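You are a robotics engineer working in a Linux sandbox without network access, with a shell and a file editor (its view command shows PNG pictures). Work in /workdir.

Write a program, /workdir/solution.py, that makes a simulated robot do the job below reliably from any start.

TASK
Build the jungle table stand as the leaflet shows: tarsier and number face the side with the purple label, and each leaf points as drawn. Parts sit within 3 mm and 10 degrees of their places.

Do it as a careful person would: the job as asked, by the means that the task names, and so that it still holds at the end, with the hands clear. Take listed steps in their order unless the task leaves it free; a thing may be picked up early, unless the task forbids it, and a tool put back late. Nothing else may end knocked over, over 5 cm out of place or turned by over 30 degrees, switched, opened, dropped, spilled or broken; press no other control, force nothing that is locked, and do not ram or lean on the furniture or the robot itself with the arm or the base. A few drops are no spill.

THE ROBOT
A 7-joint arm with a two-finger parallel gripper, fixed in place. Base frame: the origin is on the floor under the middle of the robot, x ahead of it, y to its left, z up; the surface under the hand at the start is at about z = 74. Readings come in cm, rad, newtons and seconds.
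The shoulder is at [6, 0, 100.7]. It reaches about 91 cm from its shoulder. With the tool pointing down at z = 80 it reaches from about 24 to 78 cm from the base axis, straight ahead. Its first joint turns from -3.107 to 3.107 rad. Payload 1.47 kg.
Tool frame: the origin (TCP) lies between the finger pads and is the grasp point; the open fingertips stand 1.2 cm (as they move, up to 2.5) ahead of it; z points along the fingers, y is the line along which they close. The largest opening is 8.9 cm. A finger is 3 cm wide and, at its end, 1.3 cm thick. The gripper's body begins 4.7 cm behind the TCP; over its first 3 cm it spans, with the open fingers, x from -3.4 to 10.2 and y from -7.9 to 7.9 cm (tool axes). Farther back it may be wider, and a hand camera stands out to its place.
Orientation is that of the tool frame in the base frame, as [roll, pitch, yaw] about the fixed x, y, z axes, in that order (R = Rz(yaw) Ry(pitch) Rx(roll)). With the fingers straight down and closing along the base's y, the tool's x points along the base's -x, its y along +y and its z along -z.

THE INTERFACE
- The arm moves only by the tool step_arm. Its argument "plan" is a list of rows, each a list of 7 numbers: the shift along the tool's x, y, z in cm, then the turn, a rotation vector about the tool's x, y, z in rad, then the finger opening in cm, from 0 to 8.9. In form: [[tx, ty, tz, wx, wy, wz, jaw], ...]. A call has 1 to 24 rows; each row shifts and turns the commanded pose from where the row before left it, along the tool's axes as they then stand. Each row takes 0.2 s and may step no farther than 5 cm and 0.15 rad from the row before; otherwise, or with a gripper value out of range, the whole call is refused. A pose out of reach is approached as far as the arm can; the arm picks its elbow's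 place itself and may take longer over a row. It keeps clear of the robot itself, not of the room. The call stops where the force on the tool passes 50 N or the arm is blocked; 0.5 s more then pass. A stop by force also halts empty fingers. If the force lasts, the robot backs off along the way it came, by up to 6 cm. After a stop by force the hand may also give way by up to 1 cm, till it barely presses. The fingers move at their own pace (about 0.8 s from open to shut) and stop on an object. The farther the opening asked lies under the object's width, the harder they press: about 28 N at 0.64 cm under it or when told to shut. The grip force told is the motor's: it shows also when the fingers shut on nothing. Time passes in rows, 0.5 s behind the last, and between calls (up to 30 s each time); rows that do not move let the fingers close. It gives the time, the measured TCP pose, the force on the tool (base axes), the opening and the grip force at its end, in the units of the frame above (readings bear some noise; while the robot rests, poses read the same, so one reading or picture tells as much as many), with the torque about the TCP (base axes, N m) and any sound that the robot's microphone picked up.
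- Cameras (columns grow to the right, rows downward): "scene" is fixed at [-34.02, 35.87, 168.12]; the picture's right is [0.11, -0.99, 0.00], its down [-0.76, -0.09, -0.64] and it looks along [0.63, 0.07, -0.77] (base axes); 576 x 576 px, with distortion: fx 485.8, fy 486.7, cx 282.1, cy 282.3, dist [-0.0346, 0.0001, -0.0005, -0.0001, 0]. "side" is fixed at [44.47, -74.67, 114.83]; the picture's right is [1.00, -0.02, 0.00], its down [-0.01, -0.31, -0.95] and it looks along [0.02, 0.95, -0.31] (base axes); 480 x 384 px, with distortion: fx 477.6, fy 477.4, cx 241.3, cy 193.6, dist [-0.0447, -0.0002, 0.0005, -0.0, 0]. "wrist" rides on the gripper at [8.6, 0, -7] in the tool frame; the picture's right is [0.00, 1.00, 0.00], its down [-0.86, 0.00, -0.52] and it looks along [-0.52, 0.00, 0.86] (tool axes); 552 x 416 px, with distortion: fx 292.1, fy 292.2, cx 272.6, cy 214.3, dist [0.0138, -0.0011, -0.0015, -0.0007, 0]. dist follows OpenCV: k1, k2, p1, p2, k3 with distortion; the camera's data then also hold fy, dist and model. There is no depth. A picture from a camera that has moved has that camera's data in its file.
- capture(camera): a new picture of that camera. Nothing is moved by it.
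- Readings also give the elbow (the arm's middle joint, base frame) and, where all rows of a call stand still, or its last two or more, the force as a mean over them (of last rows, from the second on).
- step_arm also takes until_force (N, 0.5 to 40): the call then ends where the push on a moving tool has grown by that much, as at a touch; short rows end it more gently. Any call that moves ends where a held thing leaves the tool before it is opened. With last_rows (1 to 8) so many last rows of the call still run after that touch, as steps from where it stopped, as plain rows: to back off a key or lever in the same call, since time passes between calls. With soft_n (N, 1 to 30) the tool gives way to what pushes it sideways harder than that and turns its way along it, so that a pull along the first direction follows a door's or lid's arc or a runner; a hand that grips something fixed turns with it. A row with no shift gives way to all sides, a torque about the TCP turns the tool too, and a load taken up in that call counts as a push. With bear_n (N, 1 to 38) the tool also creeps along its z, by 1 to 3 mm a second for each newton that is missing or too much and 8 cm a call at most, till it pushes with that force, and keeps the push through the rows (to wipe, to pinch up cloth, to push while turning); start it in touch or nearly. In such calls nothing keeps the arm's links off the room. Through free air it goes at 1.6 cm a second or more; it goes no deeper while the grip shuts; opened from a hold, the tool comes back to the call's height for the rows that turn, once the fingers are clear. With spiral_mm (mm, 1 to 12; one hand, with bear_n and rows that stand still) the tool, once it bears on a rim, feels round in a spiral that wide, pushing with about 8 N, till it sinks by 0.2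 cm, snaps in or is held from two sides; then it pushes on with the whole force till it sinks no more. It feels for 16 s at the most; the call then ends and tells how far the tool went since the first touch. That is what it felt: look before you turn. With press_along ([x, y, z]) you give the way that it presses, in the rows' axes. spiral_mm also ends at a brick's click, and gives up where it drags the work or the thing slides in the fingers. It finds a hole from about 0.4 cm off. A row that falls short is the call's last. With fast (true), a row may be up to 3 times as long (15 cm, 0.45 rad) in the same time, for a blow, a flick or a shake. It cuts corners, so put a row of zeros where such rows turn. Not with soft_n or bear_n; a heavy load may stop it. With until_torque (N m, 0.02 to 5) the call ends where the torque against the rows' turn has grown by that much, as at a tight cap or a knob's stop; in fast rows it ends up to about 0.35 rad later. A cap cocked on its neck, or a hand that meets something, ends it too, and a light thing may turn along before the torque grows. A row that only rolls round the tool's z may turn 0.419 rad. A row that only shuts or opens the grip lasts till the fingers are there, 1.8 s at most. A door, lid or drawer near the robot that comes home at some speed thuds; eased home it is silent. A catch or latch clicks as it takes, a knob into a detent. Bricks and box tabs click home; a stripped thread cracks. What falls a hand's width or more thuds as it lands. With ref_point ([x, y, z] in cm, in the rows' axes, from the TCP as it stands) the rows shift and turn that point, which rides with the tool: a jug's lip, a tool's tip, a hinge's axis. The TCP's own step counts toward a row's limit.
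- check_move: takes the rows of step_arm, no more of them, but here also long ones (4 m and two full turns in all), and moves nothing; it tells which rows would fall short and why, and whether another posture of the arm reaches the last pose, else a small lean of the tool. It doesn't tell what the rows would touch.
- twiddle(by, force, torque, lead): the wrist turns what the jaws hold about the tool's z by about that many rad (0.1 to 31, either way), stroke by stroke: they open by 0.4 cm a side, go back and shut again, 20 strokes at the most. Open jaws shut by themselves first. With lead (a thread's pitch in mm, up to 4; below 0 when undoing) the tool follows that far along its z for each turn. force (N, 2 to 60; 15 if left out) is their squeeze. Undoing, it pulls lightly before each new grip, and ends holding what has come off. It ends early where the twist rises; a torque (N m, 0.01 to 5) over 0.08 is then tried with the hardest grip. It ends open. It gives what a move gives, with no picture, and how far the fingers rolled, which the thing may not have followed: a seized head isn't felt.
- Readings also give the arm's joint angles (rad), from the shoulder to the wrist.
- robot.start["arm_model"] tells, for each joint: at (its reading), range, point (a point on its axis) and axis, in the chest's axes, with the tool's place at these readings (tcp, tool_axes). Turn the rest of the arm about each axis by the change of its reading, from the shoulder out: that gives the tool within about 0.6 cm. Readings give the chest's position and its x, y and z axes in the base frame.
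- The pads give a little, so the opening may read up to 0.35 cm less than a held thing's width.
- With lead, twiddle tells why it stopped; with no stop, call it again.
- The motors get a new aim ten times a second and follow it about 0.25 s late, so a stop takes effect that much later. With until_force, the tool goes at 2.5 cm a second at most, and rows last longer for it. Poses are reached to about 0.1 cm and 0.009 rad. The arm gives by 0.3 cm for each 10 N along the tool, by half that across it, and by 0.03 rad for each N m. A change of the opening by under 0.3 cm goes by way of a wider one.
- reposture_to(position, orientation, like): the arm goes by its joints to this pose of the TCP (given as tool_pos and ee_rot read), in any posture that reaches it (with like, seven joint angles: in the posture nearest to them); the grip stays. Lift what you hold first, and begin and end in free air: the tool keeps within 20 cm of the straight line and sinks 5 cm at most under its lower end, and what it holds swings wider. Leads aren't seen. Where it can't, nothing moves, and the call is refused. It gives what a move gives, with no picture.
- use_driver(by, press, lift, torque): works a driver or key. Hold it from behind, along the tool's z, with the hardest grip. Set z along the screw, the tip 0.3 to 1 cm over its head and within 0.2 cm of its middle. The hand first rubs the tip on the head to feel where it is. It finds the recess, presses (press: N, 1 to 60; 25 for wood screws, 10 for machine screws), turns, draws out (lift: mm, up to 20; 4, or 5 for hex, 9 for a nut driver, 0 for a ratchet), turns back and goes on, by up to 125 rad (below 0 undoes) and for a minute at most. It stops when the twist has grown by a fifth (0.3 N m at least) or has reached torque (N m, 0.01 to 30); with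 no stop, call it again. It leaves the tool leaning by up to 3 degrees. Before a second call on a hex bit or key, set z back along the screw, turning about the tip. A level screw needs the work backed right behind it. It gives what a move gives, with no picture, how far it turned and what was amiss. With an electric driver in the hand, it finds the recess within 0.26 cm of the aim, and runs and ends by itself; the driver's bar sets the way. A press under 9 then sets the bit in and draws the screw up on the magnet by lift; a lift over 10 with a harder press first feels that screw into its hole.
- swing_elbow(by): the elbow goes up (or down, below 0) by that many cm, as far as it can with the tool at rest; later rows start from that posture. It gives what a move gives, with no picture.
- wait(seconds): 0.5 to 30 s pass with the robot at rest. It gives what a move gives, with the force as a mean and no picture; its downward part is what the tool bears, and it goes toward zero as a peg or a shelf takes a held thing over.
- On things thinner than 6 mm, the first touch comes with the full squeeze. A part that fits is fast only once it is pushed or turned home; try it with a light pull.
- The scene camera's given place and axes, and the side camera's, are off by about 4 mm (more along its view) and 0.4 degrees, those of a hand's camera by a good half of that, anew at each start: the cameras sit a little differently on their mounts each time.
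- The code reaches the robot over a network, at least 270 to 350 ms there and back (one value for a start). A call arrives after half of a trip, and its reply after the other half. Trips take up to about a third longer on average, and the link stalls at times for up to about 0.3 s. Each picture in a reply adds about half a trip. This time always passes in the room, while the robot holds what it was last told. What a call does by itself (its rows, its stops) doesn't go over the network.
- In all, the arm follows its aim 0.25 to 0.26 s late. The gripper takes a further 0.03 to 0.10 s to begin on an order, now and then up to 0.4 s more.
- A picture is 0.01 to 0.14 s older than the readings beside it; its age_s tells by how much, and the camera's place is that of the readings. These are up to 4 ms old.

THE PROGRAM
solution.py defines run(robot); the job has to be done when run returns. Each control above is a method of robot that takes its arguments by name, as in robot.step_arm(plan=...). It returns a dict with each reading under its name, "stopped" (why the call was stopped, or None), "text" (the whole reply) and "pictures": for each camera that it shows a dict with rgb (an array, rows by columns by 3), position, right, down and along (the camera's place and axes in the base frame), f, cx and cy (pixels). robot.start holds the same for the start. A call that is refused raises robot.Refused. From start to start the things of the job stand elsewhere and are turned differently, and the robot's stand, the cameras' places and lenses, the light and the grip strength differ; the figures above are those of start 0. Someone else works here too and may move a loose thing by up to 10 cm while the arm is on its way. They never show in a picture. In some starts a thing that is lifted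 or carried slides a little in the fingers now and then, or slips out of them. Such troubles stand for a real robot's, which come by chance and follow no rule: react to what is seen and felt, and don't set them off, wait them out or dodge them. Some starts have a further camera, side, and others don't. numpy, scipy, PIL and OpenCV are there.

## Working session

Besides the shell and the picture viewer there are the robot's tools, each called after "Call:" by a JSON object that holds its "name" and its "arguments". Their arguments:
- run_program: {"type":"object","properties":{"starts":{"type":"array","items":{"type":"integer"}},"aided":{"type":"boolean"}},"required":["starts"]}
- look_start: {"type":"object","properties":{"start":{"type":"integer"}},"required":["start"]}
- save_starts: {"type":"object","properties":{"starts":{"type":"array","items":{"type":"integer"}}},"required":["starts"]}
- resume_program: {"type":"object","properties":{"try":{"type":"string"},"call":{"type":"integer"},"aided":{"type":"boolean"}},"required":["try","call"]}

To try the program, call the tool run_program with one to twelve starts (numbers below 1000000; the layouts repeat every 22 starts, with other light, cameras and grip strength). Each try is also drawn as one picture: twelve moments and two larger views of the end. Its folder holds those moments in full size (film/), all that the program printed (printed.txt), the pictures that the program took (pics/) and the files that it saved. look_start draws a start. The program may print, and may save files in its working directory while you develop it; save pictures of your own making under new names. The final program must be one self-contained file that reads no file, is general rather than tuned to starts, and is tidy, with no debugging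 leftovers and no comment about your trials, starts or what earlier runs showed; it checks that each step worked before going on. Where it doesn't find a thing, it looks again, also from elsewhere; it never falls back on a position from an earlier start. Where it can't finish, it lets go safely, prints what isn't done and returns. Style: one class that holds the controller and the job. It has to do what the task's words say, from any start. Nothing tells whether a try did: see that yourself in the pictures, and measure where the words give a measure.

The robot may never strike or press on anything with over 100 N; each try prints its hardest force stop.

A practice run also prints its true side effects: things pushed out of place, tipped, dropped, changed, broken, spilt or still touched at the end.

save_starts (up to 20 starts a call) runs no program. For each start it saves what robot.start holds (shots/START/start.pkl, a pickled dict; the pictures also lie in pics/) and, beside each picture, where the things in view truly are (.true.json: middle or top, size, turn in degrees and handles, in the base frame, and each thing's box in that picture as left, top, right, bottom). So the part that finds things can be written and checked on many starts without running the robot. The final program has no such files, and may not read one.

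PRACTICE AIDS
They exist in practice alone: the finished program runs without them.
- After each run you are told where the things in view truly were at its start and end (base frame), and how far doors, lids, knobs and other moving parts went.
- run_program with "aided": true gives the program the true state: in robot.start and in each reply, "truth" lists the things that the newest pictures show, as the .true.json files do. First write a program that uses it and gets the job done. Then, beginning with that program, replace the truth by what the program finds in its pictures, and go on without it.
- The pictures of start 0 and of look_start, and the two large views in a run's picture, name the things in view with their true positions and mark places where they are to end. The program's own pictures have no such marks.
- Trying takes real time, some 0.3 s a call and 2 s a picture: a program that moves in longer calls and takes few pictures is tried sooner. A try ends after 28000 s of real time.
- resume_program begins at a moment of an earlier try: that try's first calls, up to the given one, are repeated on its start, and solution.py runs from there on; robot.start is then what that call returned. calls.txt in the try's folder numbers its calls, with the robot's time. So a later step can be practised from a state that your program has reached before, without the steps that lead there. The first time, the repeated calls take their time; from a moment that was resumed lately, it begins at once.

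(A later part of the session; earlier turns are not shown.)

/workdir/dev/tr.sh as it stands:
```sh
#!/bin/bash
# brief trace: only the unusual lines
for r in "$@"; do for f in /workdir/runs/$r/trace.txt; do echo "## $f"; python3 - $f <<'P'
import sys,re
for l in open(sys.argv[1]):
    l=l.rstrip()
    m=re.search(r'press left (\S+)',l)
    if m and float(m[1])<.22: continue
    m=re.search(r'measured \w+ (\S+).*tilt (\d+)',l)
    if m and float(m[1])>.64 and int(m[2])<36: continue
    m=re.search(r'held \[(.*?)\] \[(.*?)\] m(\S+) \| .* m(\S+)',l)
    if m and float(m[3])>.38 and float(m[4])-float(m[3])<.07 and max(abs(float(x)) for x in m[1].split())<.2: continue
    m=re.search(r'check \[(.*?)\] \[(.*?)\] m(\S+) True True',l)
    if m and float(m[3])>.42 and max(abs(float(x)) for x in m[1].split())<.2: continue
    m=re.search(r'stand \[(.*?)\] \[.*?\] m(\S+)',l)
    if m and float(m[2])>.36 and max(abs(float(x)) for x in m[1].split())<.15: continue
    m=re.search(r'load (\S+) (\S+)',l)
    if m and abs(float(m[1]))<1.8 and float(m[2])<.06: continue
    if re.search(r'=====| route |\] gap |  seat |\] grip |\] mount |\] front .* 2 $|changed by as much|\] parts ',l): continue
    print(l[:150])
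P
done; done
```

```bash
cd /workdir; ls runs/034_start220; tail -3 runs/034_start220/printed.txt; dev/tr.sh '034*' | cut -c1-150 | head -230
```

```text
calls.txt
film
film.png
log.pkl
pics
printed.txt
solution.py
trace.txt
top left cane: the cane has left the fingers
The stand is built.
END 17 1362.3 147 cpu 181 wall 1634
## /workdir/runs/034_start220/trace.txt
[335s p43] held [-0.03 -0.05 -0.05] [-0.9  0.1  0. ] m0.38 | [-0.02 -0.11 -0.04] [-1.8  0.  -0. ] m0.40 gap 1.0
[418s p53] front 0.60 4
[454s p55] held [-0.01  0.    0.08] [ 0.   0.1 -0. ] m0.33 | [-11.48  23.89 -99.58] [-167.2   42.   -29.4] m0.13 gap 1.27
[462s p56] check [-0.04  0.04  0.25] [-0.   0.4 -1. ] m0.55 True True
[474s p58] front 0.73 2
[474s p58] aside ear 7.5 0
[502s p59] set down [69.   -8.02 74.  ] tilt 0
[524s p62] front 0.47 2
[561s p65] check [-0.02 -0.01  0.2 ] [ 0.5 -0.1 -0.7] m0.72 True True
[645s p74] press left 1.19 [0.09 0.08] [-1.2  0.1  0. ]
[668s p78] aside leaf 7.1 0
[690s p79] set down [70.75 -3.63 74.  ] tilt 0
[750s p84] press left 2.38 [0.11 0.  ] [-0.4  1.2  0. ]
[793s p89] STOP stopped in row 7: the held thing left the tool; the commanded pose is  [ 1.3  1.1 -0.3] [24.92, 49.64, 82.58]
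[793s p89] !! right leaf the leaf has left the fingers
[808s p91] new leaf 0.67 [18.89 57.87 74.46] tilt 1
[818s p93] aside leaf 8.6 0
[838s p94] !! right leaf the fingers did not close on the leaf as they should
[850s p96] aside leaf 9.0 0
[880s p97] set down [76.96 -2.03 74.5 ] tilt 22
[1059s p115] measured leaf 0.63 [19.15 69.91 74.45] yaw 123 tilt 21 loose 4 clutter 244
[1139s p121] STOP stopped in row 8: the held thing left the tool; the commanded pose is  [ 0.7 -1.  -0.4] [39.65, 53.67, 85.97]
[1139s p121] !! top left cane the cane has left the fingers
[1151s p123] new cane 0.82 [30.97 61.63 75.83] tilt 89
[1160s p125] measured cane 0.93 [31.02 61.59 75.87] yaw 139 tilt 90 loose 3 clutter 306
[1160s p125] aside cane inf 0
[1184s p126] set down [35. 38. 74.] tilt 0
[1290s p137] check [-0.09 -0.    0.39] [-0.  -0.6  0.3] m0.62 True False
[1357s p147] inspected True m0.66
[1362s p147] END 17 cpu 181 wall 1634 {'reposture_to': 4, 'step_arm': 1043, 'capture': 257, 'swing_elbow': 44}
## /workdir/runs/034_start221/trace.txt
[256s p36] aside flower 5.4 0
[283s p37] set down [ 35. -54.  74.] tilt 0
[351s p45] measured body 0.55 [ 68.9  -47.97  74.09] yaw -87 tilt 0 loose 14 clutter 48
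[351s p45] aside body 4.4 0
[373s p46] set down [61.43  2.97 74.  ] tilt 0
[488s p59] front 0.69 2
[519s p62] check [ 0.   -0.    0.29] [ 0.1 -0.4 -0.1] m0.73 True True
[532s p64] front 0.34 2
[563s p66] held [-0.01  0.    0.24] [-0.  -0.1 -0.1] m0.29 | [ 42.99   3.32 -90.34] [-179.6   -4.    -0.1] m0.40 gap 1.27
[569s p66] press left 0.30 [ 0.07 -0.03] [1.  0.6 1.4]
[858s p99] aside leaf 4.8 0
[877s p100] set down [ 34.8  -59.73  74.  ] tilt 0
[1091s p124] inspected True m0.71
[1096s p124] END 17 cpu 154 wall 1501 {'reposture_to': 2, 'step_arm': 916, 'capture': 234, 'swing_elbow': 71}
## /workdir/runs/034_start222/trace.txt
[400s p51] front 0.54 2
[442s p54] check [-0.01  0.09  0.21] [-1.4  0.2 -0.7] m0.61 True True
[460s p56] front 0.65 2
[490s p58] held [-0.02  0.03  0.06] [-0.  -0.1 -0.2] m0.71 | [-0.13  0.04  0.18] [ 0.  -3.5 -0.2] m0.80 gap 1.34
[601s p71] aside leaf inf 0
[621s p72] set down [58.5  -4.58 74.72] tilt 32
[631s p73] held [-0.01 -0.06 -0.18] [-0.3 -0.1  0.1] m0.15 | [ 0.12 -0.13 -0.03] [ -5.1  -4.4 -15.2] m0.67 gap 2.92
[697s p80] aside leaf inf 0
[713s p81] load 0.1 0.066
[714s p81] set down [64.3  -2.67 74.  ] tilt 0
[871s p99] aside leaf 11.0 0
[890s p100] set down [61.27 -1.81 74.  ] tilt 0
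[1107s p124] inspected True m0.76
[1112s p124] END 17 cpu 135 wall 1472 {'reposture_to': 4, 'step_arm': 922, 'capture': 248, 'swing_elbow': 66}
## /workdir/runs/034_start223/trace.txt
[194s p28] press left 1.22 [0.08 0.04] [-0.7 -0.1 -0.9]
[200s p29] press left 1.32 [0.02 0.05] [-0.2  0.3 -0.5]
[240s p34] load 0.6 0.066
[406s p53] front 0.42 2
[406s p53] aside ear 7.4 0
[431s p54] set down [ 38.02 -47.99  74.  ] tilt 0
[454s p57] front 0.46 2
[454s p57] measured ear 0.81 [ 28.31 -42.71  75.91] yaw 86 tilt 131 loose 12 clutter 601
[454s p57] aside ear inf 0
[485s p58] set down [ 45.19 -44.23  75.03] tilt 90
[514s p61] front 0.41 2
[514s p61] measured ear 0.94 [ 45.23 -44.04  75.18] yaw -123 tilt 99 loose 12 clutter 303
[514s p61] aside ear inf 0
[547s p62] set down [ 46.25 -42.85  74.13] tilt 11
[577s p65] front 0.43 2
[627s p70] front 0.48 2
[656s p72] held [ 0.01 -0.    0.1 ] [-0.  -0.4 -0.1] m0.32 | [ 59.35   2.08 -79.84] [177.4  18.   14.9] m0.25 gap 1.32
[708s p77] press left 1.22 [-0.01 -0.06] [ 0.8  0.8 -0.4]
[774s p86] aside leaf inf 0
[795s p87] set down [ 35.16 -50.27  74.  ] tilt 0
[827s p90] aside leaf 6.9 0
[884s p95] aside leaf inf 0
[903s p96] set down [54.47  9.2  74.63] tilt 28
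[1256s p135] inspected True m0.72
[1262s p135] END 17 cpu 182 wall 1604 {'reposture_to': 5, 'step_arm': 987, 'capture': 254, 'swing_elbow': 65}
## /workdir/runs/034_start224/trace.txt
[257s p36] gone ear 0.83 [ 50.01 -25.71  74.57] tilt 2
[298s p41] new ear 0.71 [ 50.92 -28.31  75.51] tilt 111
[298s p41] measured body 0.53 [34.14 -9.15 74.05] yaw 19 tilt 0 loose 14 clutter 77
[350s p46] gone ear 0.71 [ 50.92 -28.31  75.51] tilt 111
[350s p46] new ear 0.88 [ 49.86 -25.85  74.37] tilt 1
[404s p51] front 0.32 2
[439s p54] check [-0.02 -0.04  0.33] [0.4 0.3 1.3] m0.72 True False
[469s p58] front 0.49 2
[649s p78] aside leaf 9.8 0
[671s p79] set down [ 62.2  -18.18  74.49] tilt 21
[1024s p118] inspected True m0.75
[1030s p118] END 17 cpu 124 wall 1299 {'reposture_to': 4, 'step_arm': 830, 'capture': 218, 'swing_elbow': 49}
## /workdir/runs/034_start225/trace.txt
[297s p41] measured body 0.49 [83.28  8.46 74.04] yaw 63 tilt 1 loose 14 clutter 274
[297s p41] aside body 3.9 0
[314s p42] set down [72.57 -2.97 74.  ] tilt 0
[437s p55] front 0.49 2
[492s p60] front 0.71 2
[492s p60] aside ear 7.7 0
[520s p61] set down [71.   -4.02 74.  ] tilt 0
[543s p64] front 0.41 2
[672s p76] press left 1.30 [0.08 0.06] [ 0.4 -0.8 -0.2]
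[691s p80] aside leaf 8.1 0
[729s p82] held [-0.02 -0.07 -0.31] [ 0.1 -0.2 -0. ] m0.11 | [ 0.54 -0.07  0.17] [ -4.9  -8.5 -11. ] m0.71 gap 2.7
[752s p85] aside leaf 6.0 0
[777s p86] set down [ 60.84 -10.17  74.  ] tilt 0
[814s p89] aside leaf inf 0
[836s p90] set down [60.57 38.81 74.48] tilt 21
[1156s p124] load -0.2 0.072
[1197s p129] inspected True m0.74
[1202s p129] END 17 cpu 158 wall 1541 {'reposture_to': 3, 'step_arm': 990, 'capture': 251, 'swing_elbow': 37}
## /workdir/runs/034_start226/trace.txt
[234s p33] press left 1.26 [0.04 0.21] [-0.7 -0.3  1.5]
[241s p34] press left 1.25 [0.12 0.01] [ 0.   1.  -0.1]
[343s p48] aside head inf 0
[364s p49] set down [67.93  0.12 74.  ] tilt 0
[432s p57] front 0.48 2
[466s p59] press left 0.98 [0.11 0.13] [0.6 0.6 1.8]
[493s p63] front 0.36 2
[493s p63] aside ear inf 0
[526s p64] set down [35.01 16.99 74.  ] tilt 0
[552s p67] front 0.73 2
[585s p69] press left 1.03 [0.07 0.1 ] [ 0.7 -0.4  1. ]
[682s p80] press left 1.04 [0.07 0.01] [-0.6 -0.1  0. ]
[689s p81] press left 1.10 [-0.01  0.04] [ 0.1 -0.8  1.3]
[696s p82] press left 1.12 [0.04 0.02] [-0.8  0.4 -0.3]
[703s p83] press left 1.20 [-0.02 -0.07] [0.  0.3 0.7]
[725s p87] aside leaf 7.3 0
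[748s p88] set down [58.84 -8.15 74.  ] tilt 0
[1096s p122] load -0.7 0.067
[1183s p132] inspected True m0.78
[1188s p132] END 17 cpu 147 wall 1588 {'reposture_to': 2, 'step_arm': 1047, 'capture': 245, 'swing_elbow': 38}
## /workdir/runs/034_start227/trace.txt
[256s p36] aside flower 6.5 0
[282s p37] set down [ 34. -56.  74.] tilt 0
[398s p50] aside head 7.1 0
[420s p51] set down [ 32.88 -56.93  74.  ] tilt 0
[497s p59] front 0.49 2
[545s p64] front 0.56 2
[545s p64] aside ear 5.9 0
[576s p65] set down [ 68.   -10.98  74.  ] tilt 0
[599s p68] front 0.63 2
[622s p70] held [0.01 0.   0.02] [ 0.  -0.2  0. ] m0.36 | [ 47.47  10.64 -90.48] [126.3 127.9  -0.8] m0.42 gap 1.33
[732s p83] aside leaf 5.0 0
[756s p84] set down [ 62.77 -12.48  74.  ] tilt 0
[826s p92] aside leaf inf 0
[845s p93] set down [ 62.46 -25.12  74.59] tilt 26
[870s p96] measured leaf 0.62 [ 62.48 -24.97  74.49] yaw -2 tilt 21 loose 7 clutter 513
[1193s p132] inspected True m0.77
[1198s p132] END 17 cpu 165 wall 1591 {'reposture_to': 2, 'step_arm': 989, 'capture': 250, 'swing_elbow': 69}
## /workdir/runs/034_start228/trace.txt
[161s p26] aside sign inf 0
[182s p27] set down [62. -9. 74.] tilt 0
[284s p38] check [ 0.04  0.05 -0.12] [-0.6  0.4 12.3] m0.80 True False
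[294s p40] check [ 0.04  0.02 -0.01] [-0.1 -0.2 12.3] m0.81 True False
[379s p49] press left 1.22 [ 0.1 -0.1] [ 0.  -0.5  0.7]
[502s p63] front 0.84 2
[538s p66] check [-0.02  0.01  0.26] [-0.2 -0.1  0.6] m0.76 True True
[549s p68] front 0.64 2
[584s p71] check [-0.05 -0.01  0.26] [ 0.  -0.2  0.4] m0.71 True True
[668s p80] press left 1.23 [0.06 0.01] [-0.5  0.4  1.4]
[688s p84] aside leaf 3.5 0
[705s p85] set down [25.16 29.15 74.  ] tilt 0
[953s p113] aside cane 4.3 0
[975s p114] set down [36. 16. 74.] tilt 0
[986s p115] held [ 0.    0.06 -0.06] [ 0.7  0.3 -0.1] m0.37 | [-0.    0.07 -0.1 ] [ 0.9  0.3 -0.1] m0.37 gap 2.67
[1122s p129] held [-0.01 -0.    0.25] [-0.1 -0.  -0.6] m0.10 | [0.5  0.53 1.04] [ 1.2 -1.3 -0.6] m0.11 gap 2.98
[1122s p129] !! crown the crown sits badly in the fingers
[1124s p129] set down [61. -9. 74.] tilt 0
[1134s p130] held [-0.02 -0.04  0.07] [ 0.3 -0.3  0.4] m0.11 | [-0.77 -0.9  -0.28] [-4.8  4.8  0. ] m0.14 gap 2.98
[1211s p138] inspected True m0.70
[1217s p138] END 17 cpu 152 wall 1552 {'reposture_to': 2, 'step_arm': 994, 'capture': 255, 'swing_elbow': 57}
## /workdir/runs/034_start229/trace.txt
[162s p26] aside cane inf 0
[185s p27] set down [54. 40. 74.] tilt 0
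[233s p32] press left 1.25 [0.06 0.03] [-0.8 -0.3  0.4]
[281s p38] press left 1.12 [0.09 0.11] [-0.6 -0.4  1.9]
[328s p44] press left 1.19 [0.06 0.01] [-0.1  0.2  0.6]
[348s p48] aside body 5.4 0
[367s p49] set down [68.43 -7.98 74.  ] tilt 0
[434s p57] aside head inf 0
[456s p58] set down [67.97 -6.87 74.  ] tilt 0
[524s p66] front 0.36 2
[570s p71] front 0.48 2
[606s p73] press left 0.97 [ 0.04 -0.  ] [-0.7 -0.8 -0.7]
[615s p75] check [-0.01  0.02  0.36] [-0.3  0.1 -0.5] m0.55 True False
[667s p81] press left 1.19 [0.   0.08] [-0.4 -1.4 -0.6]
[673s p82] press left 1.27 [0.1  0.07] [-1.8 -1.2  2.1]
[737s p91] aside leaf 3.7 0
[765s p93] held [ 0.26 -0.05  0.04] [-0.8 -0.8 -0.1] m0.64 | [ 0.29 -0.05  0.05] [-2.  -1.6 -0.5] m0.66 gap 2.69
[785s p96] aside leaf 4.3 0
[804s p97] set down [68.6  -4.75 74.  ] tilt 0
[857s p101] load -0.0 0.060
[1029s p120] aside cane 5.0 0
[1054s p121] set down [69. -8. 74.] tilt 0
[1227s p140] inspected True m0.70
[1233s p140] END 17 cpu 163 wall 1514 {'reposture_to': 3, 'step_arm': 984, 'capture': 234, 'swing_elbow': 33}
## /workdir/runs/034_start230/trace.txt
[191s p28] press left 1.25 [ 0.15 -0.04] [-0.5  0.7  0. ]
[198s p29] press left 1.28 [0.04 0.04] [ 0.2 -0.9  1.7]
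[266s p38] gone ear 0.93 [ 35.95 -15.65  74.35] tilt 0
[266s p38] new ear 0.51 [ 45.27 -43.82  75.3 ] tilt 96
[266s p38] aside flower 4.5 0
[300s p39] set down [ 52. -10.  74.] tilt 0
[367s p47] measured body 0.60 [ 33.98 -32.91  74.55] yaw 58 tilt 0 loose 14 clutter 1011
[407s p49] press left 1.18 [0.08 0.03] [ 0.2  0.3 -0.2]
[483s p58] front 0.37 2
[527s p63] !! right ear the ear is not where it was
[538s p65] new ear 0.56 [ 35.84 -15.34  74.27] tilt 0
[553s p67] front 0.67 2
[553s p67] aside ear 7.7 0
[583s p68] set down [62.   -0.98 74.  ] tilt 0
[603s p71] front 0.44 2
[636s p73] press left 1.02 [ 0.13 -0.02] [ 0.2 -0.3  0.7]
[637s p74] held [-0. -0.  0.] [ 0.  0. -0.] m0.36 | [ 42.32  -0.01 -90.25] [ 94.2 152.9  -0.1] m0.35 gap 1.32
[643s p74] press left 0.88 [ 0.05 -0.06] [-1.4  0.6  0.8]
[650s p75] press left 0.89 [0.07 0.03] [0.4 0.4 1.3]
[658s p76] press left 0.94 [ 0.01 -0.08] [-0.4  0.7  0.3]
[770s p90] aside leaf 4.3 0
[792s p91] set down [ 33.14 -48.59  74.  ] tilt 0
[826s p94] aside leaf 3.8 0
[850s p95] set down [69.73 -2.   74.  ] tilt 0
```

View /workdir/runs/034_start220/film.png

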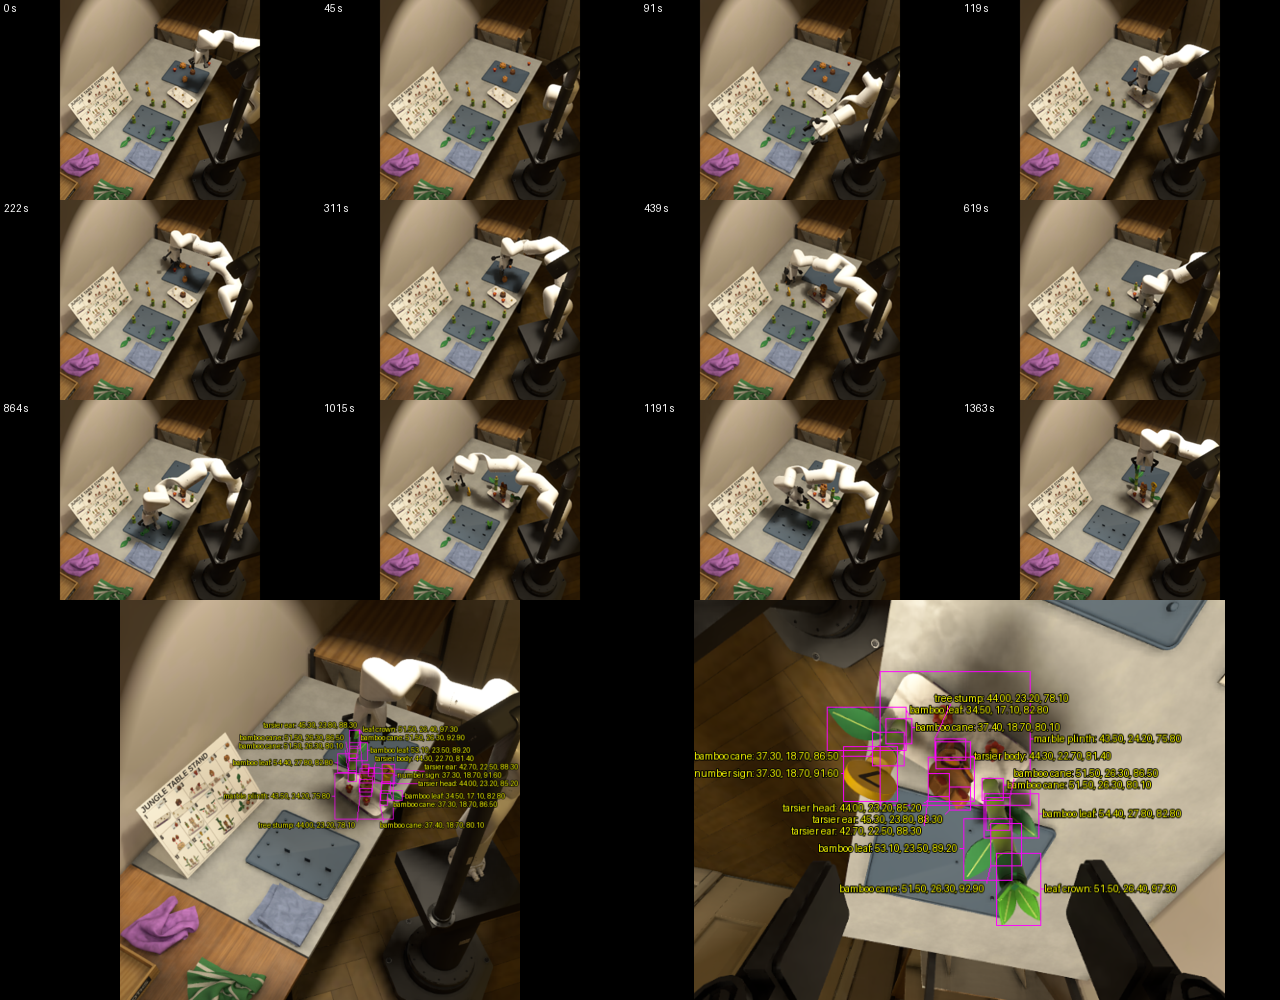

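Call:
{"name": "run_program", "arguments": {"starts": [231,232,233,234,235,236,237,238,239,240,241], "aided": false}}

```text
start 231: the program ran to its end; ended at 1129 s after 511 calls; force stops 0; side effects: none; picture: runs/035_start231/film.png
truly, at the start (base frame, cm): marble plinth middle [63.8, 9.5, 75.8], turned 2.0 degrees; bamboo cane middle [39.5, 49.9, 78.4], turned -110.0 degrees; bamboo cane middle [56.8, 61.9, 77.9], turned -142.0 degrees; bamboo cane middle [48.3, 23.9, 77.9], turned 35.0 degrees; bamboo cane middle [62.5, 30.5, 78.4], turned -90.0 degrees; bamboo cane middle [60.1, 21.8, 77.9], turned 17.0 degrees; bamboo leaf middle [55.0, 44.7, 75.9], turned -90.0 degrees; bamboo leaf middle [40.1, 39.6, 75.1], turned -19.0 degrees; bamboo leaf middle [39.6, 17.5, 74.6], turned -135.0 degrees; leaf crown middle [49.5, 30.7, 77.6], turned 92.0 degrees; number sign middle [46.6, -22.0, 78.3], turned 123.0 degrees; tree stump middle [61.0, -41.8, 75.9], turned 136.0 degrees; tarsier body middle [59.9, -27.8, 77.3], turned -158.0 degrees; tarsier head middle [76.6, -6.6, 76.4], turned -146.0 degrees; tarsier ear middle [54.6, -1.6, 75.5], turned -105.0 degrees; tarsier ear middle [44.8, -5.2, 76.0], turned -33.0 degrees
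truly, at the end (base frame, cm): marble plinth middle [63.8, 9.5, 75.8], turned 2.0 degrees; bamboo cane middle [71.7, 11.9, 86.5], turned -177.0 degrees; bamboo cane middle [55.8, 11.2, 92.9], turned -177.0 degrees; bamboo cane middle [55.8, 11.2, 86.5], turned 3.0 degrees; bamboo cane middle [71.8, 11.9, 80.1], turned -88.0 degrees; bamboo cane middle [55.8, 11.2, 80.1], turned 92.0 degrees; bamboo leaf middle [75.0, 12.1, 82.8], turned 3.0 degrees; bamboo leaf middle [55.6, 14.5, 89.2], turned 93.0 degrees; bamboo leaf middle [52.5, 11.1, 82.8], turned -178.0 degrees; leaf crown middle [55.8, 11.3, 97.3], turned 93.0 degrees; number sign middle [71.7, 12.0, 91.6], turned -177.0 degrees; tree stump middle [63.8, 10.8, 78.1], turned 92.0 degrees; tarsier body middle [63.8, 11.3, 81.4], turned 2.0 degrees; tarsier head middle [63.8, 10.8, 85.2], turned 3.0 degrees; tarsier ear middle [62.3, 10.8, 88.3], turned 3.0 degrees; tarsier ear middle [65.2, 10.9, 88.3], turned 3.0 degrees
The stand is built.
END 17 1129.3 130 cpu 146 wall 1262

start 232: the program ran to its end; ended at 1048 s after 467 calls; force stops 0; side effects: none; picture: runs/035_start232/film.png
truly, at the start (base frame, cm): marble plinth middle [43.8, 30.4, 75.8], turned -57.0 degrees; bamboo cane middle [19.4, 70.8, 77.9], turned -58.0 degrees; bamboo cane middle [15.5, 53.8, 78.4], turned 38.0 degrees; bamboo cane middle [36.7, 58.7, 77.9], turned -61.0 degrees; bamboo cane middle [61.8, 40.6, 77.9], turned -121.0 degrees; bamboo cane middle [21.4, 49.0, 78.4], turned 31.0 degrees; bamboo leaf middle [21.4, 56.4, 75.9], turned -45.0 degrees; bamboo leaf middle [25.6, 25.0, 74.6], turned 158.0 degrees; bamboo leaf middle [14.2, 36.8, 75.2], turned 52.0 degrees; leaf crown middle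 [25.5, 41.1, 77.6], turned 53.0 degrees; number sign middle [89.6, 6.4, 77.8], turned 25.0 degrees; tree stump middle [76.1, 25.7, 75.9], turned 128.0 degrees; tarsier body middle [53.8, 5.2, 77.3], turned -85.0 degrees; tarsier head middle [62.0, -0.5, 76.9], turned 150.0 degrees; tarsier ear middle [50.1, 46.1, 75.5], turned 65.0 degrees; tarsier ear middle [61.5, -16.1, 75.5], turned -92.0 degrees
truly, at the end (base frame, cm): marble plinth middle [43.8, 30.4, 75.8], turned -57.0 degrees; bamboo cane middle [41.1, 38.3, 92.9], turned -147.0 degrees; bamboo cane middle [49.8, 24.8, 86.5], turned 33.0 degrees; bamboo cane middle [41.1, 38.2, 86.5], turned -147.0 degrees; bamboo cane middle [41.1, 38.2, 80.1], turned -57.0 degrees; bamboo cane middle [49.8, 24.8, 80.1], turned -57.0 degrees; bamboo leaf middle [43.8, 40.0, 89.2], turned 33.0 degrees; bamboo leaf middle [39.3, 40.9, 82.8], turned 123.0 degrees; bamboo leaf middle [51.6, 22.0, 82.8], turned -57.0 degrees; leaf crown middle [41.1, 38.3, 97.3], turned 33.0 degrees; number sign middle [49.8, 24.8, 91.6], turned -57.0 degrees; tree stump middle [44.8, 31.0, 78.1], turned 124.0 degrees; tarsier body middle [45.3, 31.3, 81.4], turned -57.0 degrees; tarsier head middle [44.7, 31.0, 85.2], turned -57.0 degrees; tarsier ear middle [44.0, 32.2, 88.3], turned -56.0 degrees; tarsier ear middle [45.6, 29.8, 88.3], turned -57.0 degrees
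The stand is built.
END 17 1048.2 120 cpu 125 wall 1171

start 233: the program ran to its end; ended at 1121 s after 501 calls; force stops 0; side effects: none; picture: runs/035_start233/film.png
truly, at the start (base frame, cm): marble plinth middle [44.6, 32.1, 75.8], turned 149.0 degrees; bamboo cane middle [24.8, 57.6, 78.4], turned 108.0 degrees; bamboo cane middle [26.6, 41.4, 78.4], turned -72.0 degrees; bamboo cane middle [28.4, 53.2, 78.4], turned 26.0 degrees; bamboo cane middle [33.6, 20.0, 77.9], turned -163.0 degrees; bamboo cane middle [17.2, 40.7, 78.4], turned -97.0 degrees; bamboo leaf middle [17.7, 51.4, 75.1], turned 177.0 degrees; bamboo leaf middle [16.2, 76.1, 74.6], turned 114.0 degrees; bamboo leaf middle [10.1, 45.1, 75.9], turned -45.0 degrees; leaf crown middle [24.7, 27.3, 77.1], turned -88.0 degrees; number sign middle [67.1, 4.9, 78.3], turned 1.0 degrees; tree stump middle [73.0, -4.3, 75.9], turned 152.0 degrees; tarsier body middle [65.2, 17.8, 77.3], turned 26.0 degrees; tarsier head middle [60.8, 47.9, 76.4], turned -73.0 degrees; tarsier ear middle [61.9, 25.2, 76.0], turned -111.0 degrees; tarsier ear middle [79.6, -1.8, 75.5], turned -174.0 degrees
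truly, at the end (base frame, cm): marble plinth middle [44.6, 32.1, 75.8], turned 149.0 degrees; bamboo cane middle [50.4, 26.3, 92.9], turned 59.0 degrees; bamboo cane middle [36.7, 34.5, 80.1], turned -31.0 degrees; bamboo cane middle [50.4, 26.3, 86.5], turned 60.0 degrees; bamboo cane middle [50.4, 26.3, 80.1], turned 150.0 degrees; bamboo cane middle [36.7, 34.5, 86.5], turned -121.0 degrees; bamboo leaf middle [53.2, 24.7, 82.8], turned -30.0 degrees; bamboo leaf middle [48.8, 23.5, 89.2], turned -120.0 degrees; bamboo leaf middle [33.9, 36.2, 82.8], turned 149.0 degrees; leaf crown middle [50.3, 26.3, 97.3], turned 150.0 degrees; number sign middle [36.6, 34.5, 91.6], turned -31.0 degrees; tree stump middle [44.0, 31.1, 78.1], turned -121.0 degrees; tarsier body middle [43.7, 30.6, 81.4], turned 150.0 degrees; tarsier head middle [44.0, 31.1, 85.2], turned 150.0 degrees; tarsier ear middle [45.2, 30.4, 88.3], turned 150.0 degrees; tarsier ear middle [42.7, 31.8, 88.3], turned 150.0 degrees
The stand is built.
END 17 1120.7 125 cpu 136 wall 1295

start 234: the program ran to its end; ended at 1127 s after 511 calls; force stops 0; side effects: none; picture: runs/035_start234/film.png
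truly, at the start (base frame, cm): marble plinth middle [45.9, -2.4, 75.8], turned -92.0 degrees; bamboo cane middle [46.8, 21.4, 78.4], turned 28.0 degrees; bamboo cane middle [60.9, -1.4, 77.9], turned 65.0 degrees; bamboo cane middle [60.0, 5.8, 77.9], turned -129.0 degrees; bamboo cane middle [59.1, 26.4, 78.4], turned 13.0 degrees; bamboo cane middle [43.6, 13.9, 78.4], turned 73.0 degrees; bamboo leaf middle [59.5, 38.3, 75.2], turned -91.0 degrees; bamboo leaf middle [42.0, 29.7, 75.9], turned -90.0 degrees; bamboo leaf middle [30.1, 18.6, 75.3], turned -109.0 degrees; leaf crown middle [35.1, 3.8, 77.1], turned 173.0 degrees; number sign middle [39.7, -40.0, 78.3], turned 39.0 degrees; tree stump middle [51.0, -34.4, 76.4], turned -43.0 degrees; tarsier body middle [31.6, -4.2, 76.8], turned -117.0 degrees; tarsier head middle [57.3, -25.7, 76.9], turned -178.0 degrees; tarsier ear middle [79.1, -21.7, 75.5], turned 157.0 degrees; tarsier ear middle [32.7, -11.8, 75.5], turned -108.0 degrees
truly, at the end (base frame, cm): marble plinth middle [45.9, -2.4, 75.8], turned -92.0 degrees; bamboo cane middle [47.7, -10.5, 86.5], turned -2.0 degrees; bamboo cane middle [48.2, 5.5, 80.1], turned 178.0 degrees; bamboo cane middle [47.7, -10.5, 80.1], turned 178.0 degrees; bamboo cane middle [48.2, 5.6, 92.9], turned -2.0 degrees; bamboo cane middle [48.2, 5.6, 86.5], turned 88.0 degrees; bamboo leaf middle [47.6, -13.7, 82.8], turned -92.0 degrees; bamboo leaf middle [48.3, 8.8, 82.8], turned 88.0 degrees; bamboo leaf middle [51.4, 5.4, 89.2], turned -2.0 degrees; leaf crown middle [48.2, 5.6, 97.3], turned 178.0 degrees; number sign middle [47.8, -10.4, 91.6], turned -92.0 degrees; tree stump middle [47.2, -2.5, 78.1], turned -2.0 degrees; tarsier body middle [47.7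, -2.5, 81.4], turned -92.0 degrees; tarsier head middle [47.1, -2.5, 85.2], turned -91.0 degrees; tarsier ear middle [47.2, -4.0, 88.3], turned -91.0 degrees; tarsier ear middle [47.2, -1.1, 88.3], turned -91.0 degrees
stump: the stump has left the fingers
The stand is built.
END 17 1126.8 129 cpu 134 wall 1229

start 235: the program ran to its end; ended at 1642 s after 720 calls; force stops 0; side effects: none; picture: runs/035_start235/film.png
truly, at the start (base frame, cm): marble plinth middle [37.3, 30.0, 75.8], turned -47.0 degrees; bamboo cane middle [1.8, 49.7, 78.4], turned -83.0 degrees; bamboo cane middle [14.0, 59.5, 78.4], turned 34.0 degrees; bamboo cane middle [46.9, 45.6, 77.9], turned -128.0 degrees; bamboo cane middle [48.7, 40.5, 77.9], turned 77.0 degrees; bamboo cane middle [35.1, 17.3, 77.9], turned -55.0 degrees; bamboo leaf middle [14.9, 66.3, 75.3], turned 143.0 degrees; bamboo leaf middle [26.7, 57.5, 75.1], turned -9.0 degrees; bamboo leaf middle [26.7, 20.5, 74.6], turned 3.0 degrees; leaf crown middle [24.0, 44.5, 77.6], turned 171.0 degrees; number sign middle [67.7, 20.2, 78.3], turned 22.0 degrees; tree stump middle [59.1, 0.4, 76.4], turned 48.0 degrees; tarsier body middle [55.6, 51.3, 76.8], turned 98.0 degrees; tarsier head middle [72.3, -2.5, 76.4], turned -108.0 degrees; tarsier ear middle [55.1, 10.4, 76.0], turned 6.0 degrees; tarsier ear middle [68.0, 8.7, 76.0], turned 166.0 degrees
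truly, at the end (base frame, cm): marble plinth middle [37.3, 30.0, 75.8], turned -47.0 degrees; bamboo cane middle [33.3, 37.2, 92.9], turned -137.0 degrees; bamboo cane middle [44.2, 25.5, 86.5], turned -47.0 degrees; bamboo cane middle [33.3, 37.2, 86.5], turned -137.0 degrees; bamboo cane middle [44.2, 25.6, 80.1], turned -47.0 degrees; bamboo cane middle [33.3, 37.2, 80.1], turned 43.0 degrees; bamboo leaf middle [35.7, 39.4, 89.2], turned 43.0 degrees; bamboo leaf middle [46.4, 23.2, 82.8], turned -47.0 degrees; bamboo leaf middle [31.1, 39.6, 82.8], turned 133.0 degrees; leaf crown middle [33.3, 37.2, 97.3], turned 133.0 degrees; number sign middle [44.2, 25.5, 91.6], turned -47.0 degrees; tree stump middle [38.2, 30.8, 78.1], turned 133.0 degrees; tarsier body middle [38.6, 31.2, 81.4], turned -47.0 degrees; tarsier head middle [38.2, 30.8, 85.2], turned -47.0 degrees; tarsier ear middle [37.2, 31.8, 88.3], turned -47.0 degrees; tarsier ear middle [39.2, 29.7, 88.3], turned -46.0 degrees
low left cane: the cane has left the fingers
right leaf: something has been moved
right leaf: something has been moved
right leaf: something has been moved
right leaf: something has been moved
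right leaf: something has been moved
right leaf: something has been moved
right leaf: something has been moved
right leaf: something has been moved
right leaf: something has been moved
right leaf: something has been moved
right leaf: something has been moved
right leaf: something has been moved
right leaf: something has been moved
right leaf: something has been moved
back leaf: the fingers met something beside the leaf
back leaf: the fingers met something beside the leaf
back leaf: the leaf has left the fingers
The stand is built.
END 17 1642.0 204 cpu 201 wall 1832

start 236: the program ran to its end; ended at 1710 s after 740 calls; force stops 0; side effects: none; picture: runs/035_start236/film.png
truly, at the start (base frame, cm): marble plinth middle [53.0, 11.7, 75.8], turned 66.0 degrees; bamboo cane middle [40.9, 36.1, 78.4], turned -85.0 degrees; bamboo cane middle [49.3, 30.2, 78.4], turned -63.0 degrees; bamboo cane middle [39.3, 13.5, 77.9], turned 171.0 degrees; bamboo cane middle [72.1, 13.9, 77.9], turned 52.0 degrees; bamboo cane middle [32.4, 45.5, 77.9], turned 57.0 degrees; bamboo leaf middle [55.0, 44.7, 75.9], turned -90.0 degrees; bamboo leaf middle [63.2, 37.3, 75.6], turned -37.0 degrees; bamboo leaf middle [39.0, 44.7, 75.9], turned -90.0 degrees; leaf crown middle [35.9, 29.6, 77.6], turned 166.0 degrees; number sign middle [71.0, -24.2, 77.8], turned 42.0 degrees; tree stump middle [38.3, -24.9, 76.4], turned 37.0 degrees; tarsier body middle [60.0, -40.4, 76.8], turned 125.0 degrees; tarsier head middle [78.0, 4.0, 76.4], turned 37.0 degrees; tarsier ear middle [65.8, 2.3, 75.5], turned 139.0 degrees; tarsier ear middle [49.6, -22.4, 76.0], turned -134.0 degrees
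truly, at the end (base frame, cm): marble plinth middle [53.0, 11.7, 75.8], turned 66.0 degrees; bamboo cane middle [54.4, 19.8, 86.5], turned -24.0 degrees; bamboo cane middle [54.4, 19.8, 80.1], turned -24.0 degrees; bamboo cane middle [48.0, 5.2, 80.1], turned -23.0 degrees; bamboo cane middle [48.0, 5.2, 86.5], turned 67.0 degrees; bamboo cane middle [48.0, 5.2, 92.9], turned -24.0 degrees; bamboo leaf middle [46.7, 2.2, 82.8], turned -113.0 degrees; bamboo leaf middle [45.0, 6.5, 89.2], turned 157.0 degrees; bamboo leaf middle [55.7, 22.8, 82.8], turned 66.0 degrees; leaf crown middle [48.0, 5.1, 97.3], turned 157.0 degrees; number sign middle [54.4, 19.8, 91.6], turned 66.0 degrees; tree stump middle [51.9, 12.2, 78.1], turned 66.0 degrees; tarsier body middle [51.4, 12.4, 81.4], turned 66.0 degrees; tarsier head middle [51.9, 12.1, 85.2], turned 67.0 degrees; tarsier ear middle [51.3, 10.8, 88.3], turned 66.0 degrees; tarsier ear middle [52.4, 13.5, 88.3], turned 66.0 degrees
body: the body has left the fingers
head: the head has left the fingers
left leaf: the leaf has left the fingers
left leaf: the leaf has left the fingers
back leaf: the leaf has left the fingers
back leaf: the leaf has left the fingers
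top left cane: the cane has left the fingers
The stand is built.
END 17 1709.7 183 cpu 214 wall 1935

start 237: the program ran to its end; ended at 1148 s after 502 calls; force stops 0; side effects: none; picture: runs/035_start237/film.png
truly, at the start (base frame, cm): marble plinth middle [43.0, 5.3, 75.8], turned 0.0 degrees; bamboo cane middle [54.2, 51.4, 77.9], turned 81.0 degrees; bamboo cane middle [39.7, 39.8, 78.4], turned -137.0 degrees; bamboo cane middle [62.6, 32.8, 77.9], turned 16.0 degrees; bamboo cane middle [51.6, 44.7, 78.4], turned -97.0 degrees; bamboo cane middle [30.1, 16.9, 77.9], turned -127.0 degrees; bamboo leaf middle [35.8, 28.4, 75.1], turned -153.0 degrees; bamboo leaf middle [54.3, 20.8, 75.2], turned 74.0 degrees; bamboo leaf middle [34.0, 39.7, 75.9], turned -90.0 degrees; leaf crown middle [46.7, 27.4, 77.6], turned -71.0 degrees; number sign middle [70.7, -7.7, 77.8], turned -67.0 degrees; tree stump middle [31.8, -21.7, 76.4], turned -94.0 degrees; tarsier body middle [73.8, 0.5, 76.8], turned 145.0 degrees; tarsier head middle [47.6, -31.8, 76.9], turned -7.0 degrees; tarsier ear middle [39.0, -26.2, 76.0], turned -116.0 degrees; tarsier ear middle [66.8, -42.1, 75.5], turned 59.0 degrees
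truly, at the end (base frame, cm): marble plinth middle [43.0, 5.3, 75.8], turned 0.0 degrees; bamboo cane middle [35.0, 7.3, 92.9], turned 0.0 degrees; bamboo cane middle [35.0, 7.3, 86.5], turned -180.0 degrees; bamboo cane middle [51.0, 7.3, 80.1], turned 0.0 degrees; bamboo cane middle [51.0, 7.3, 86.5], turned -180.0 degrees; bamboo cane middle [35.0, 7.3, 80.1], turned -90.0 degrees; bamboo leaf middle [35.0, 10.6, 89.2], turned 90.0 degrees; bamboo leaf middle [31.8, 7.3, 82.8], turned -180.0 degrees; bamboo leaf middle [54.3, 7.3, 82.8], turned 0.0 degrees; leaf crown middle [35.0, 7.3, 97.3], turned -90.0 degrees; number sign middle [51.0, 7.4, 91.6], turned 0.0 degrees; tree stump middle [43.0, 6.5, 78.1], turned -90.0 degrees; tarsier body middle [43.0, 7.1, 81.4], turned 0.0 degrees; tarsier head middle [42.9, 6.5, 85.2], turned 0.0 degrees; tarsier ear middle [41.5, 6.5, 88.3], turned 0.0 degrees; tarsier ear middle [44.4, 6.5, 88.3], turned 0.0 degrees
The stand is built.
END 17 1148.0 128 cpu 124 wall 1229

start 238: the program ran to its end; ended at 1355 s after 573 calls; force stops 0; side effects: none; picture: runs/035_start238/film.png
truly, at the start (base frame, cm): marble plinth middle [40.7, 28.3, 75.8], turned 43.0 degrees; bamboo cane middle [16.7, 71.7, 77.9], turned 11.0 degrees; bamboo cane middle [18.3, 51.9, 78.4], turned 109.0 degrees; bamboo cane middle [24.8, 54.6, 78.4], turned 48.0 degrees; bamboo cane middle [22.7, 34.9, 77.9], turned 35.0 degrees; bamboo cane middle [16.6, 42.6, 78.4], turned 97.0 degrees; bamboo leaf middle [19.5, 63.0, 75.8], turned -41.0 degrees; bamboo leaf middle [11.2, 58.7, 75.3], turned 150.0 degrees; bamboo leaf middle [30.6, 34.3, 74.6], turned 33.0 degrees; leaf crown middle [47.5, 52.6, 77.1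], turned -115.0 degrees; number sign middle [64.4, 5.7, 78.3], turned -167.0 degrees; tree stump middle [84.5, 35.9, 75.9], turned -136.0 degrees; tarsier body middle [57.5, 39.1, 76.8], turned 39.0 degrees; tarsier head middle [57.1, 50.1, 76.4], turned -51.0 degrees; tarsier ear middle [65.3, 15.9, 76.0], turned 136.0 degrees; tarsier ear middle [52.5, 20.6, 76.0], turned 92.0 degrees
truly, at the end (base frame, cm): marble plinth middle [40.7, 28.3, 75.8], turned 43.0 degrees; bamboo cane middle [33.5, 24.4, 92.9], turned -48.0 degrees; bamboo cane middle [45.2, 35.2, 86.5], turned 42.0 degrees; bamboo cane middle [33.5, 24.4, 86.5], turned 43.0 degrees; bamboo cane middle [33.4, 24.4, 80.1], turned -47.0 degrees; bamboo cane middle [45.2, 35.2, 80.1], turned 42.0 degrees; bamboo leaf middle [31.3, 26.8, 89.2], turned 133.0 degrees; bamboo leaf middle [31.0, 22.2, 82.8], turned -137.0 degrees; bamboo leaf middle [47.6, 37.4, 82.8], turned 42.0 degrees; leaf crown middle [33.5, 24.4, 97.3], turned -138.0 degrees; number sign middle [45.2, 35.2, 91.6], turned -138.0 degrees; tree stump middle [39.8, 29.2, 78.1], turned -47.0 degrees; tarsier body middle [39.5, 29.6, 81.4], turned 43.0 degrees; tarsier head middle [39.8, 29.2, 85.2], turned 42.0 degrees; tarsier ear middle [40.9, 30.2, 88.3], turned 41.0 degrees; tarsier ear middle [38.8, 28.3, 88.3], turned 42.0 degrees
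left leaf: something has been moved
left leaf: something has been moved
The stand is built.
END 17 1354.8 143 cpu 208 wall 1516

start 239: the program ran to its end; ended at 1289 s after 533 calls; force stops 0; side effects: none; picture: runs/035_start239/film.png
truly, at the start (base frame, cm): marble plinth middle [49.7, 29.3, 75.8], turned 44.0 degrees; bamboo cane middle [20.8, 76.3, 77.9], turned 128.0 degrees; bamboo cane middle [63.6, 46.3, 77.9], turned 6.0 degrees; bamboo cane middle [47.2, 43.8, 77.9], turned 146.0 degrees; bamboo cane middle [27.3, 41.4, 78.4], turned -153.0 degrees; bamboo cane middle [10.9, 72.2, 77.9], turned -39.0 degrees; bamboo leaf middle [20.5, 54.9, 75.1], turned 81.0 degrees; bamboo leaf middle [45.0, 50.1, 74.6], turned 39.0 degrees; bamboo leaf middle [26.6, 25.3, 74.6], turned -143.0 degrees; leaf crown middle [15.8, 36.5, 77.6], turned -159.0 degrees; number sign middle [74.3, -5.0, 77.8], turned 161.0 degrees; tree stump middle [57.8, 9.4, 76.4], turned -117.0 degrees; tarsier body middle [48.0, 7.2, 77.3], turned -60.0 degrees; tarsier head middle [74.4, 7.7, 76.9], turned 108.0 degrees; tarsier ear middle [56.0, 19.2, 76.0], turned -22.0 degrees; tarsier ear middle [91.4, 4.3, 75.5], turned -83.0 degrees
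truly, at the end (base frame, cm): marble plinth middle [49.7, 29.3, 75.8], turned 44.0 degrees; bamboo cane middle [54.0, 36.4, 86.5], turned 134.0 degrees; bamboo cane middle [54.0, 36.3, 80.1], turned 44.0 degrees; bamboo cane middle [42.6, 25.1, 80.1], turned 45.0 degrees; bamboo cane middle [42.6, 25.2, 86.5], turned -135.0 degrees; bamboo cane middle [42.6, 25.2, 92.9], turned -45.0 degrees; bamboo leaf middle [40.3, 27.5, 89.2], turned 135.0 degrees; bamboo leaf middle [40.3, 22.8, 82.8], turned -135.0 degrees; bamboo leaf middle [56.3, 38.6, 82.8], turned 44.0 degrees; leaf crown middle [42.6, 25.2, 97.3], turned 135.0 degrees; number sign middle [54.0, 36.3, 91.6], turned -136.0 degrees; tree stump middle [48.8, 30.2, 78.1], turned -45.0 degrees; tarsier body middle [48.4, 30.5, 81.4], turned 45.0 degrees; tarsier head middle [48.8, 30.1, 85.2], turned 45.0 degrees; tarsier ear middle [47.8, 29.2, 88.3], turned 45.0 degrees; tarsier ear middle [49.8, 31.2, 88.3], turned 44.0 degrees
left leaf: the fingers met something beside the leaf
left leaf: the fingers met something beside the leaf
left leaf: the fingers met something beside the leaf
The stand is built.
END 17 1289.2 137 cpu 208 wall 1456

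start 240: the program ran to its end; ended at 1362 s after 621 calls; force stops 0; side effects: none; picture: runs/035_start240/film.png
truly, at the start (base frame, cm): marble plinth middle [41.2, 27.8, 75.8], turned -47.0 degrees; bamboo cane middle [10.8, 35.3, 77.9], turned 111.0 degrees; bamboo cane middle [10.8, 68.2, 77.9], turned -123.0 degrees; bamboo cane middle [65.4, 46.7, 77.9], turned -24.0 degrees; bamboo cane middle [55.4, 31.7, 77.9], turned 170.0 degrees; bamboo cane middle [33.1, 20.4, 77.9], turned 64.0 degrees; bamboo leaf middle [23.7, 56.5, 75.9], turned -46.0 degrees; bamboo leaf middle [28.8, 45.7, 75.1], turned -11.0 degrees; bamboo leaf middle [16.6, 74.4, 74.6], turned -27.0 degrees; leaf crown middle [38.7, 49.1, 77.6], turned 135.0 degrees; number sign middle [64.2, 9.9, 78.3], turned -148.0 degrees; tree stump middle [26.3, 23.5, 75.9], turned -177.0 degrees; tarsier body middle [54.3, 15.4, 77.3], turned -130.0 degrees; tarsier head middle [47.1, 39.5, 76.4], turned -109.0 degrees; tarsier ear middle [36.2, 12.2, 75.5], turned 101.0 degrees; tarsier ear middle [77.2, 31.6, 75.5], turned 30.0 degrees
truly, at the end (base frame, cm): marble plinth middle [41.2, 27.8, 75.8], turned -47.0 degrees; bamboo cane middle [48.2, 23.4, 86.5], turned 44.0 degrees; bamboo cane middle [37.2, 35.0, 92.9], turned -137.0 degrees; bamboo cane middle [37.2, 35.0, 86.5], turned -47.0 degrees; bamboo cane middle [48.2, 23.3, 80.1], turned 134.0 degrees; bamboo cane middle [37.2, 35.0, 80.1], turned -137.0 degrees; bamboo leaf middle [35.0, 37.4, 82.8], turned 133.0 degrees; bamboo leaf middle [50.4, 21.0, 82.8], turned -46.0 degrees; bamboo leaf middle [39.6, 37.2, 89.2], turned 43.0 degrees; leaf crown middle [37.3, 35.0, 97.3], turned 133.0 degrees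; number sign middle [48.1, 23.4, 91.6], turned 134.0 degrees; tree stump middle [42.1, 28.6, 78.1], turned 134.0 degrees; tarsier body middle [42.5, 29.0, 81.4], turned -46.0 degrees; tarsier head middle [42.1, 28.5, 85.2], turned -45.0 degrees; tarsier ear middle [41.1, 29.6, 88.3], turned -46.0 degrees; tarsier ear middle [43.2, 27.5, 88.3], turned -46.0 degrees
The stand is built.
END 17 1362.0 152 cpu 162 wall 1531

start 241: the program ran to its end; ended at 1741 s after 722 calls; force stops 0; side effects: none; picture: runs/035_start241/film.png
truly, at the start (base frame, cm): marble plinth middle [75.3, -16.3, 75.8], turned 176.0 degrees; bamboo cane middle [61.4, 40.8, 77.9], turned -44.0 degrees; bamboo cane middle [48.0, -8.8, 77.9], turned 48.0 degrees; bamboo cane middle [62.6, 25.2, 77.9], turned -4.0 degrees; bamboo cane middle [49.8, 0.3, 77.9], turned 98.0 degrees; bamboo cane middle [29.7, -14.3, 77.9], turned -97.0 degrees; bamboo leaf middle [29.9, 3.9, 75.0], turned 86.0 degrees; bamboo leaf middle [42.0, 24.7, 75.9], turned -90.0 degrees; bamboo leaf middle [29.3, 12.7, 75.4], turned 178.0 degrees; leaf crown middle [50.4, 24.5, 77.6], turned -32.0 degrees; number sign middle [77.2, -46.6, 77.8], turned 39.0 degrees; tree stump middle [53.5, -17.5, 75.9], turned 86.0 degrees; tarsier body middle [35.7, -55.3, 76.8], turned -55.0 degrees; tarsier head middle [68.5, -35.3, 76.4], turned 121.0 degrees; tarsier ear middle [40.6, -34.6, 76.0], turned -81.0 degrees; tarsier ear middle [25.7, -50.2, 74.6], turned -53.0 degrees
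truly, at the end (base frame, cm): marble plinth middle [63.4, -10.3, 75.8], turned 133.0 degrees; bamboo cane middle [67.4, -17.4, 92.9], turned -137.0 degrees; bamboo cane middle [67.4, -17.5, 80.1], turned 43.0 degrees; bamboo cane middle [56.5, -5.7, 86.5], turned -137.0 degrees; bamboo cane middle [56.5, -5.7, 80.1], turned -137.0 degrees; bamboo cane middle [67.4, -17.5, 86.5], turned -137.0 degrees; bamboo leaf middle [69.6, -19.8, 82.8], turned -47.0 degrees; bamboo leaf middle [65.0, -19.7, 89.2], turned -137.0 degrees; bamboo leaf middle [54.3, -3.3, 82.8], turned 133.0 degrees; leaf crown middle [67.4, -17.4, 97.3], turned -46.0 degrees; number sign middle [56.5, -5.7, 91.6], turned -47.0 degrees; tree stump middle [62.5, -11.0, 78.1], turned 43.0 degrees; tarsier body middle [62.1, -11.4, 81.4], turned 133.0 degrees; tarsier head middle [62.5, -10.9, 85.2], turned 133.0 degrees; tarsier ear middle [63.5, -12.0, 88.3], turned 133.0 degrees; tarsier ear middle [61.5, -9.9, 88.3], turned 133.0 degrees
right flower: the flower has left the fingers
head: the fingers did not close on the head as they should
head: the fingers did not close on the head as they should
head: the fingers did not close on the head as they should
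right ear: the ear has left the fingers
right ear: the ear is not where it was
right ear: the ear has left the fingers
The stand is built.
END 17 1740.8 184 cpu 273 wall 1938
```

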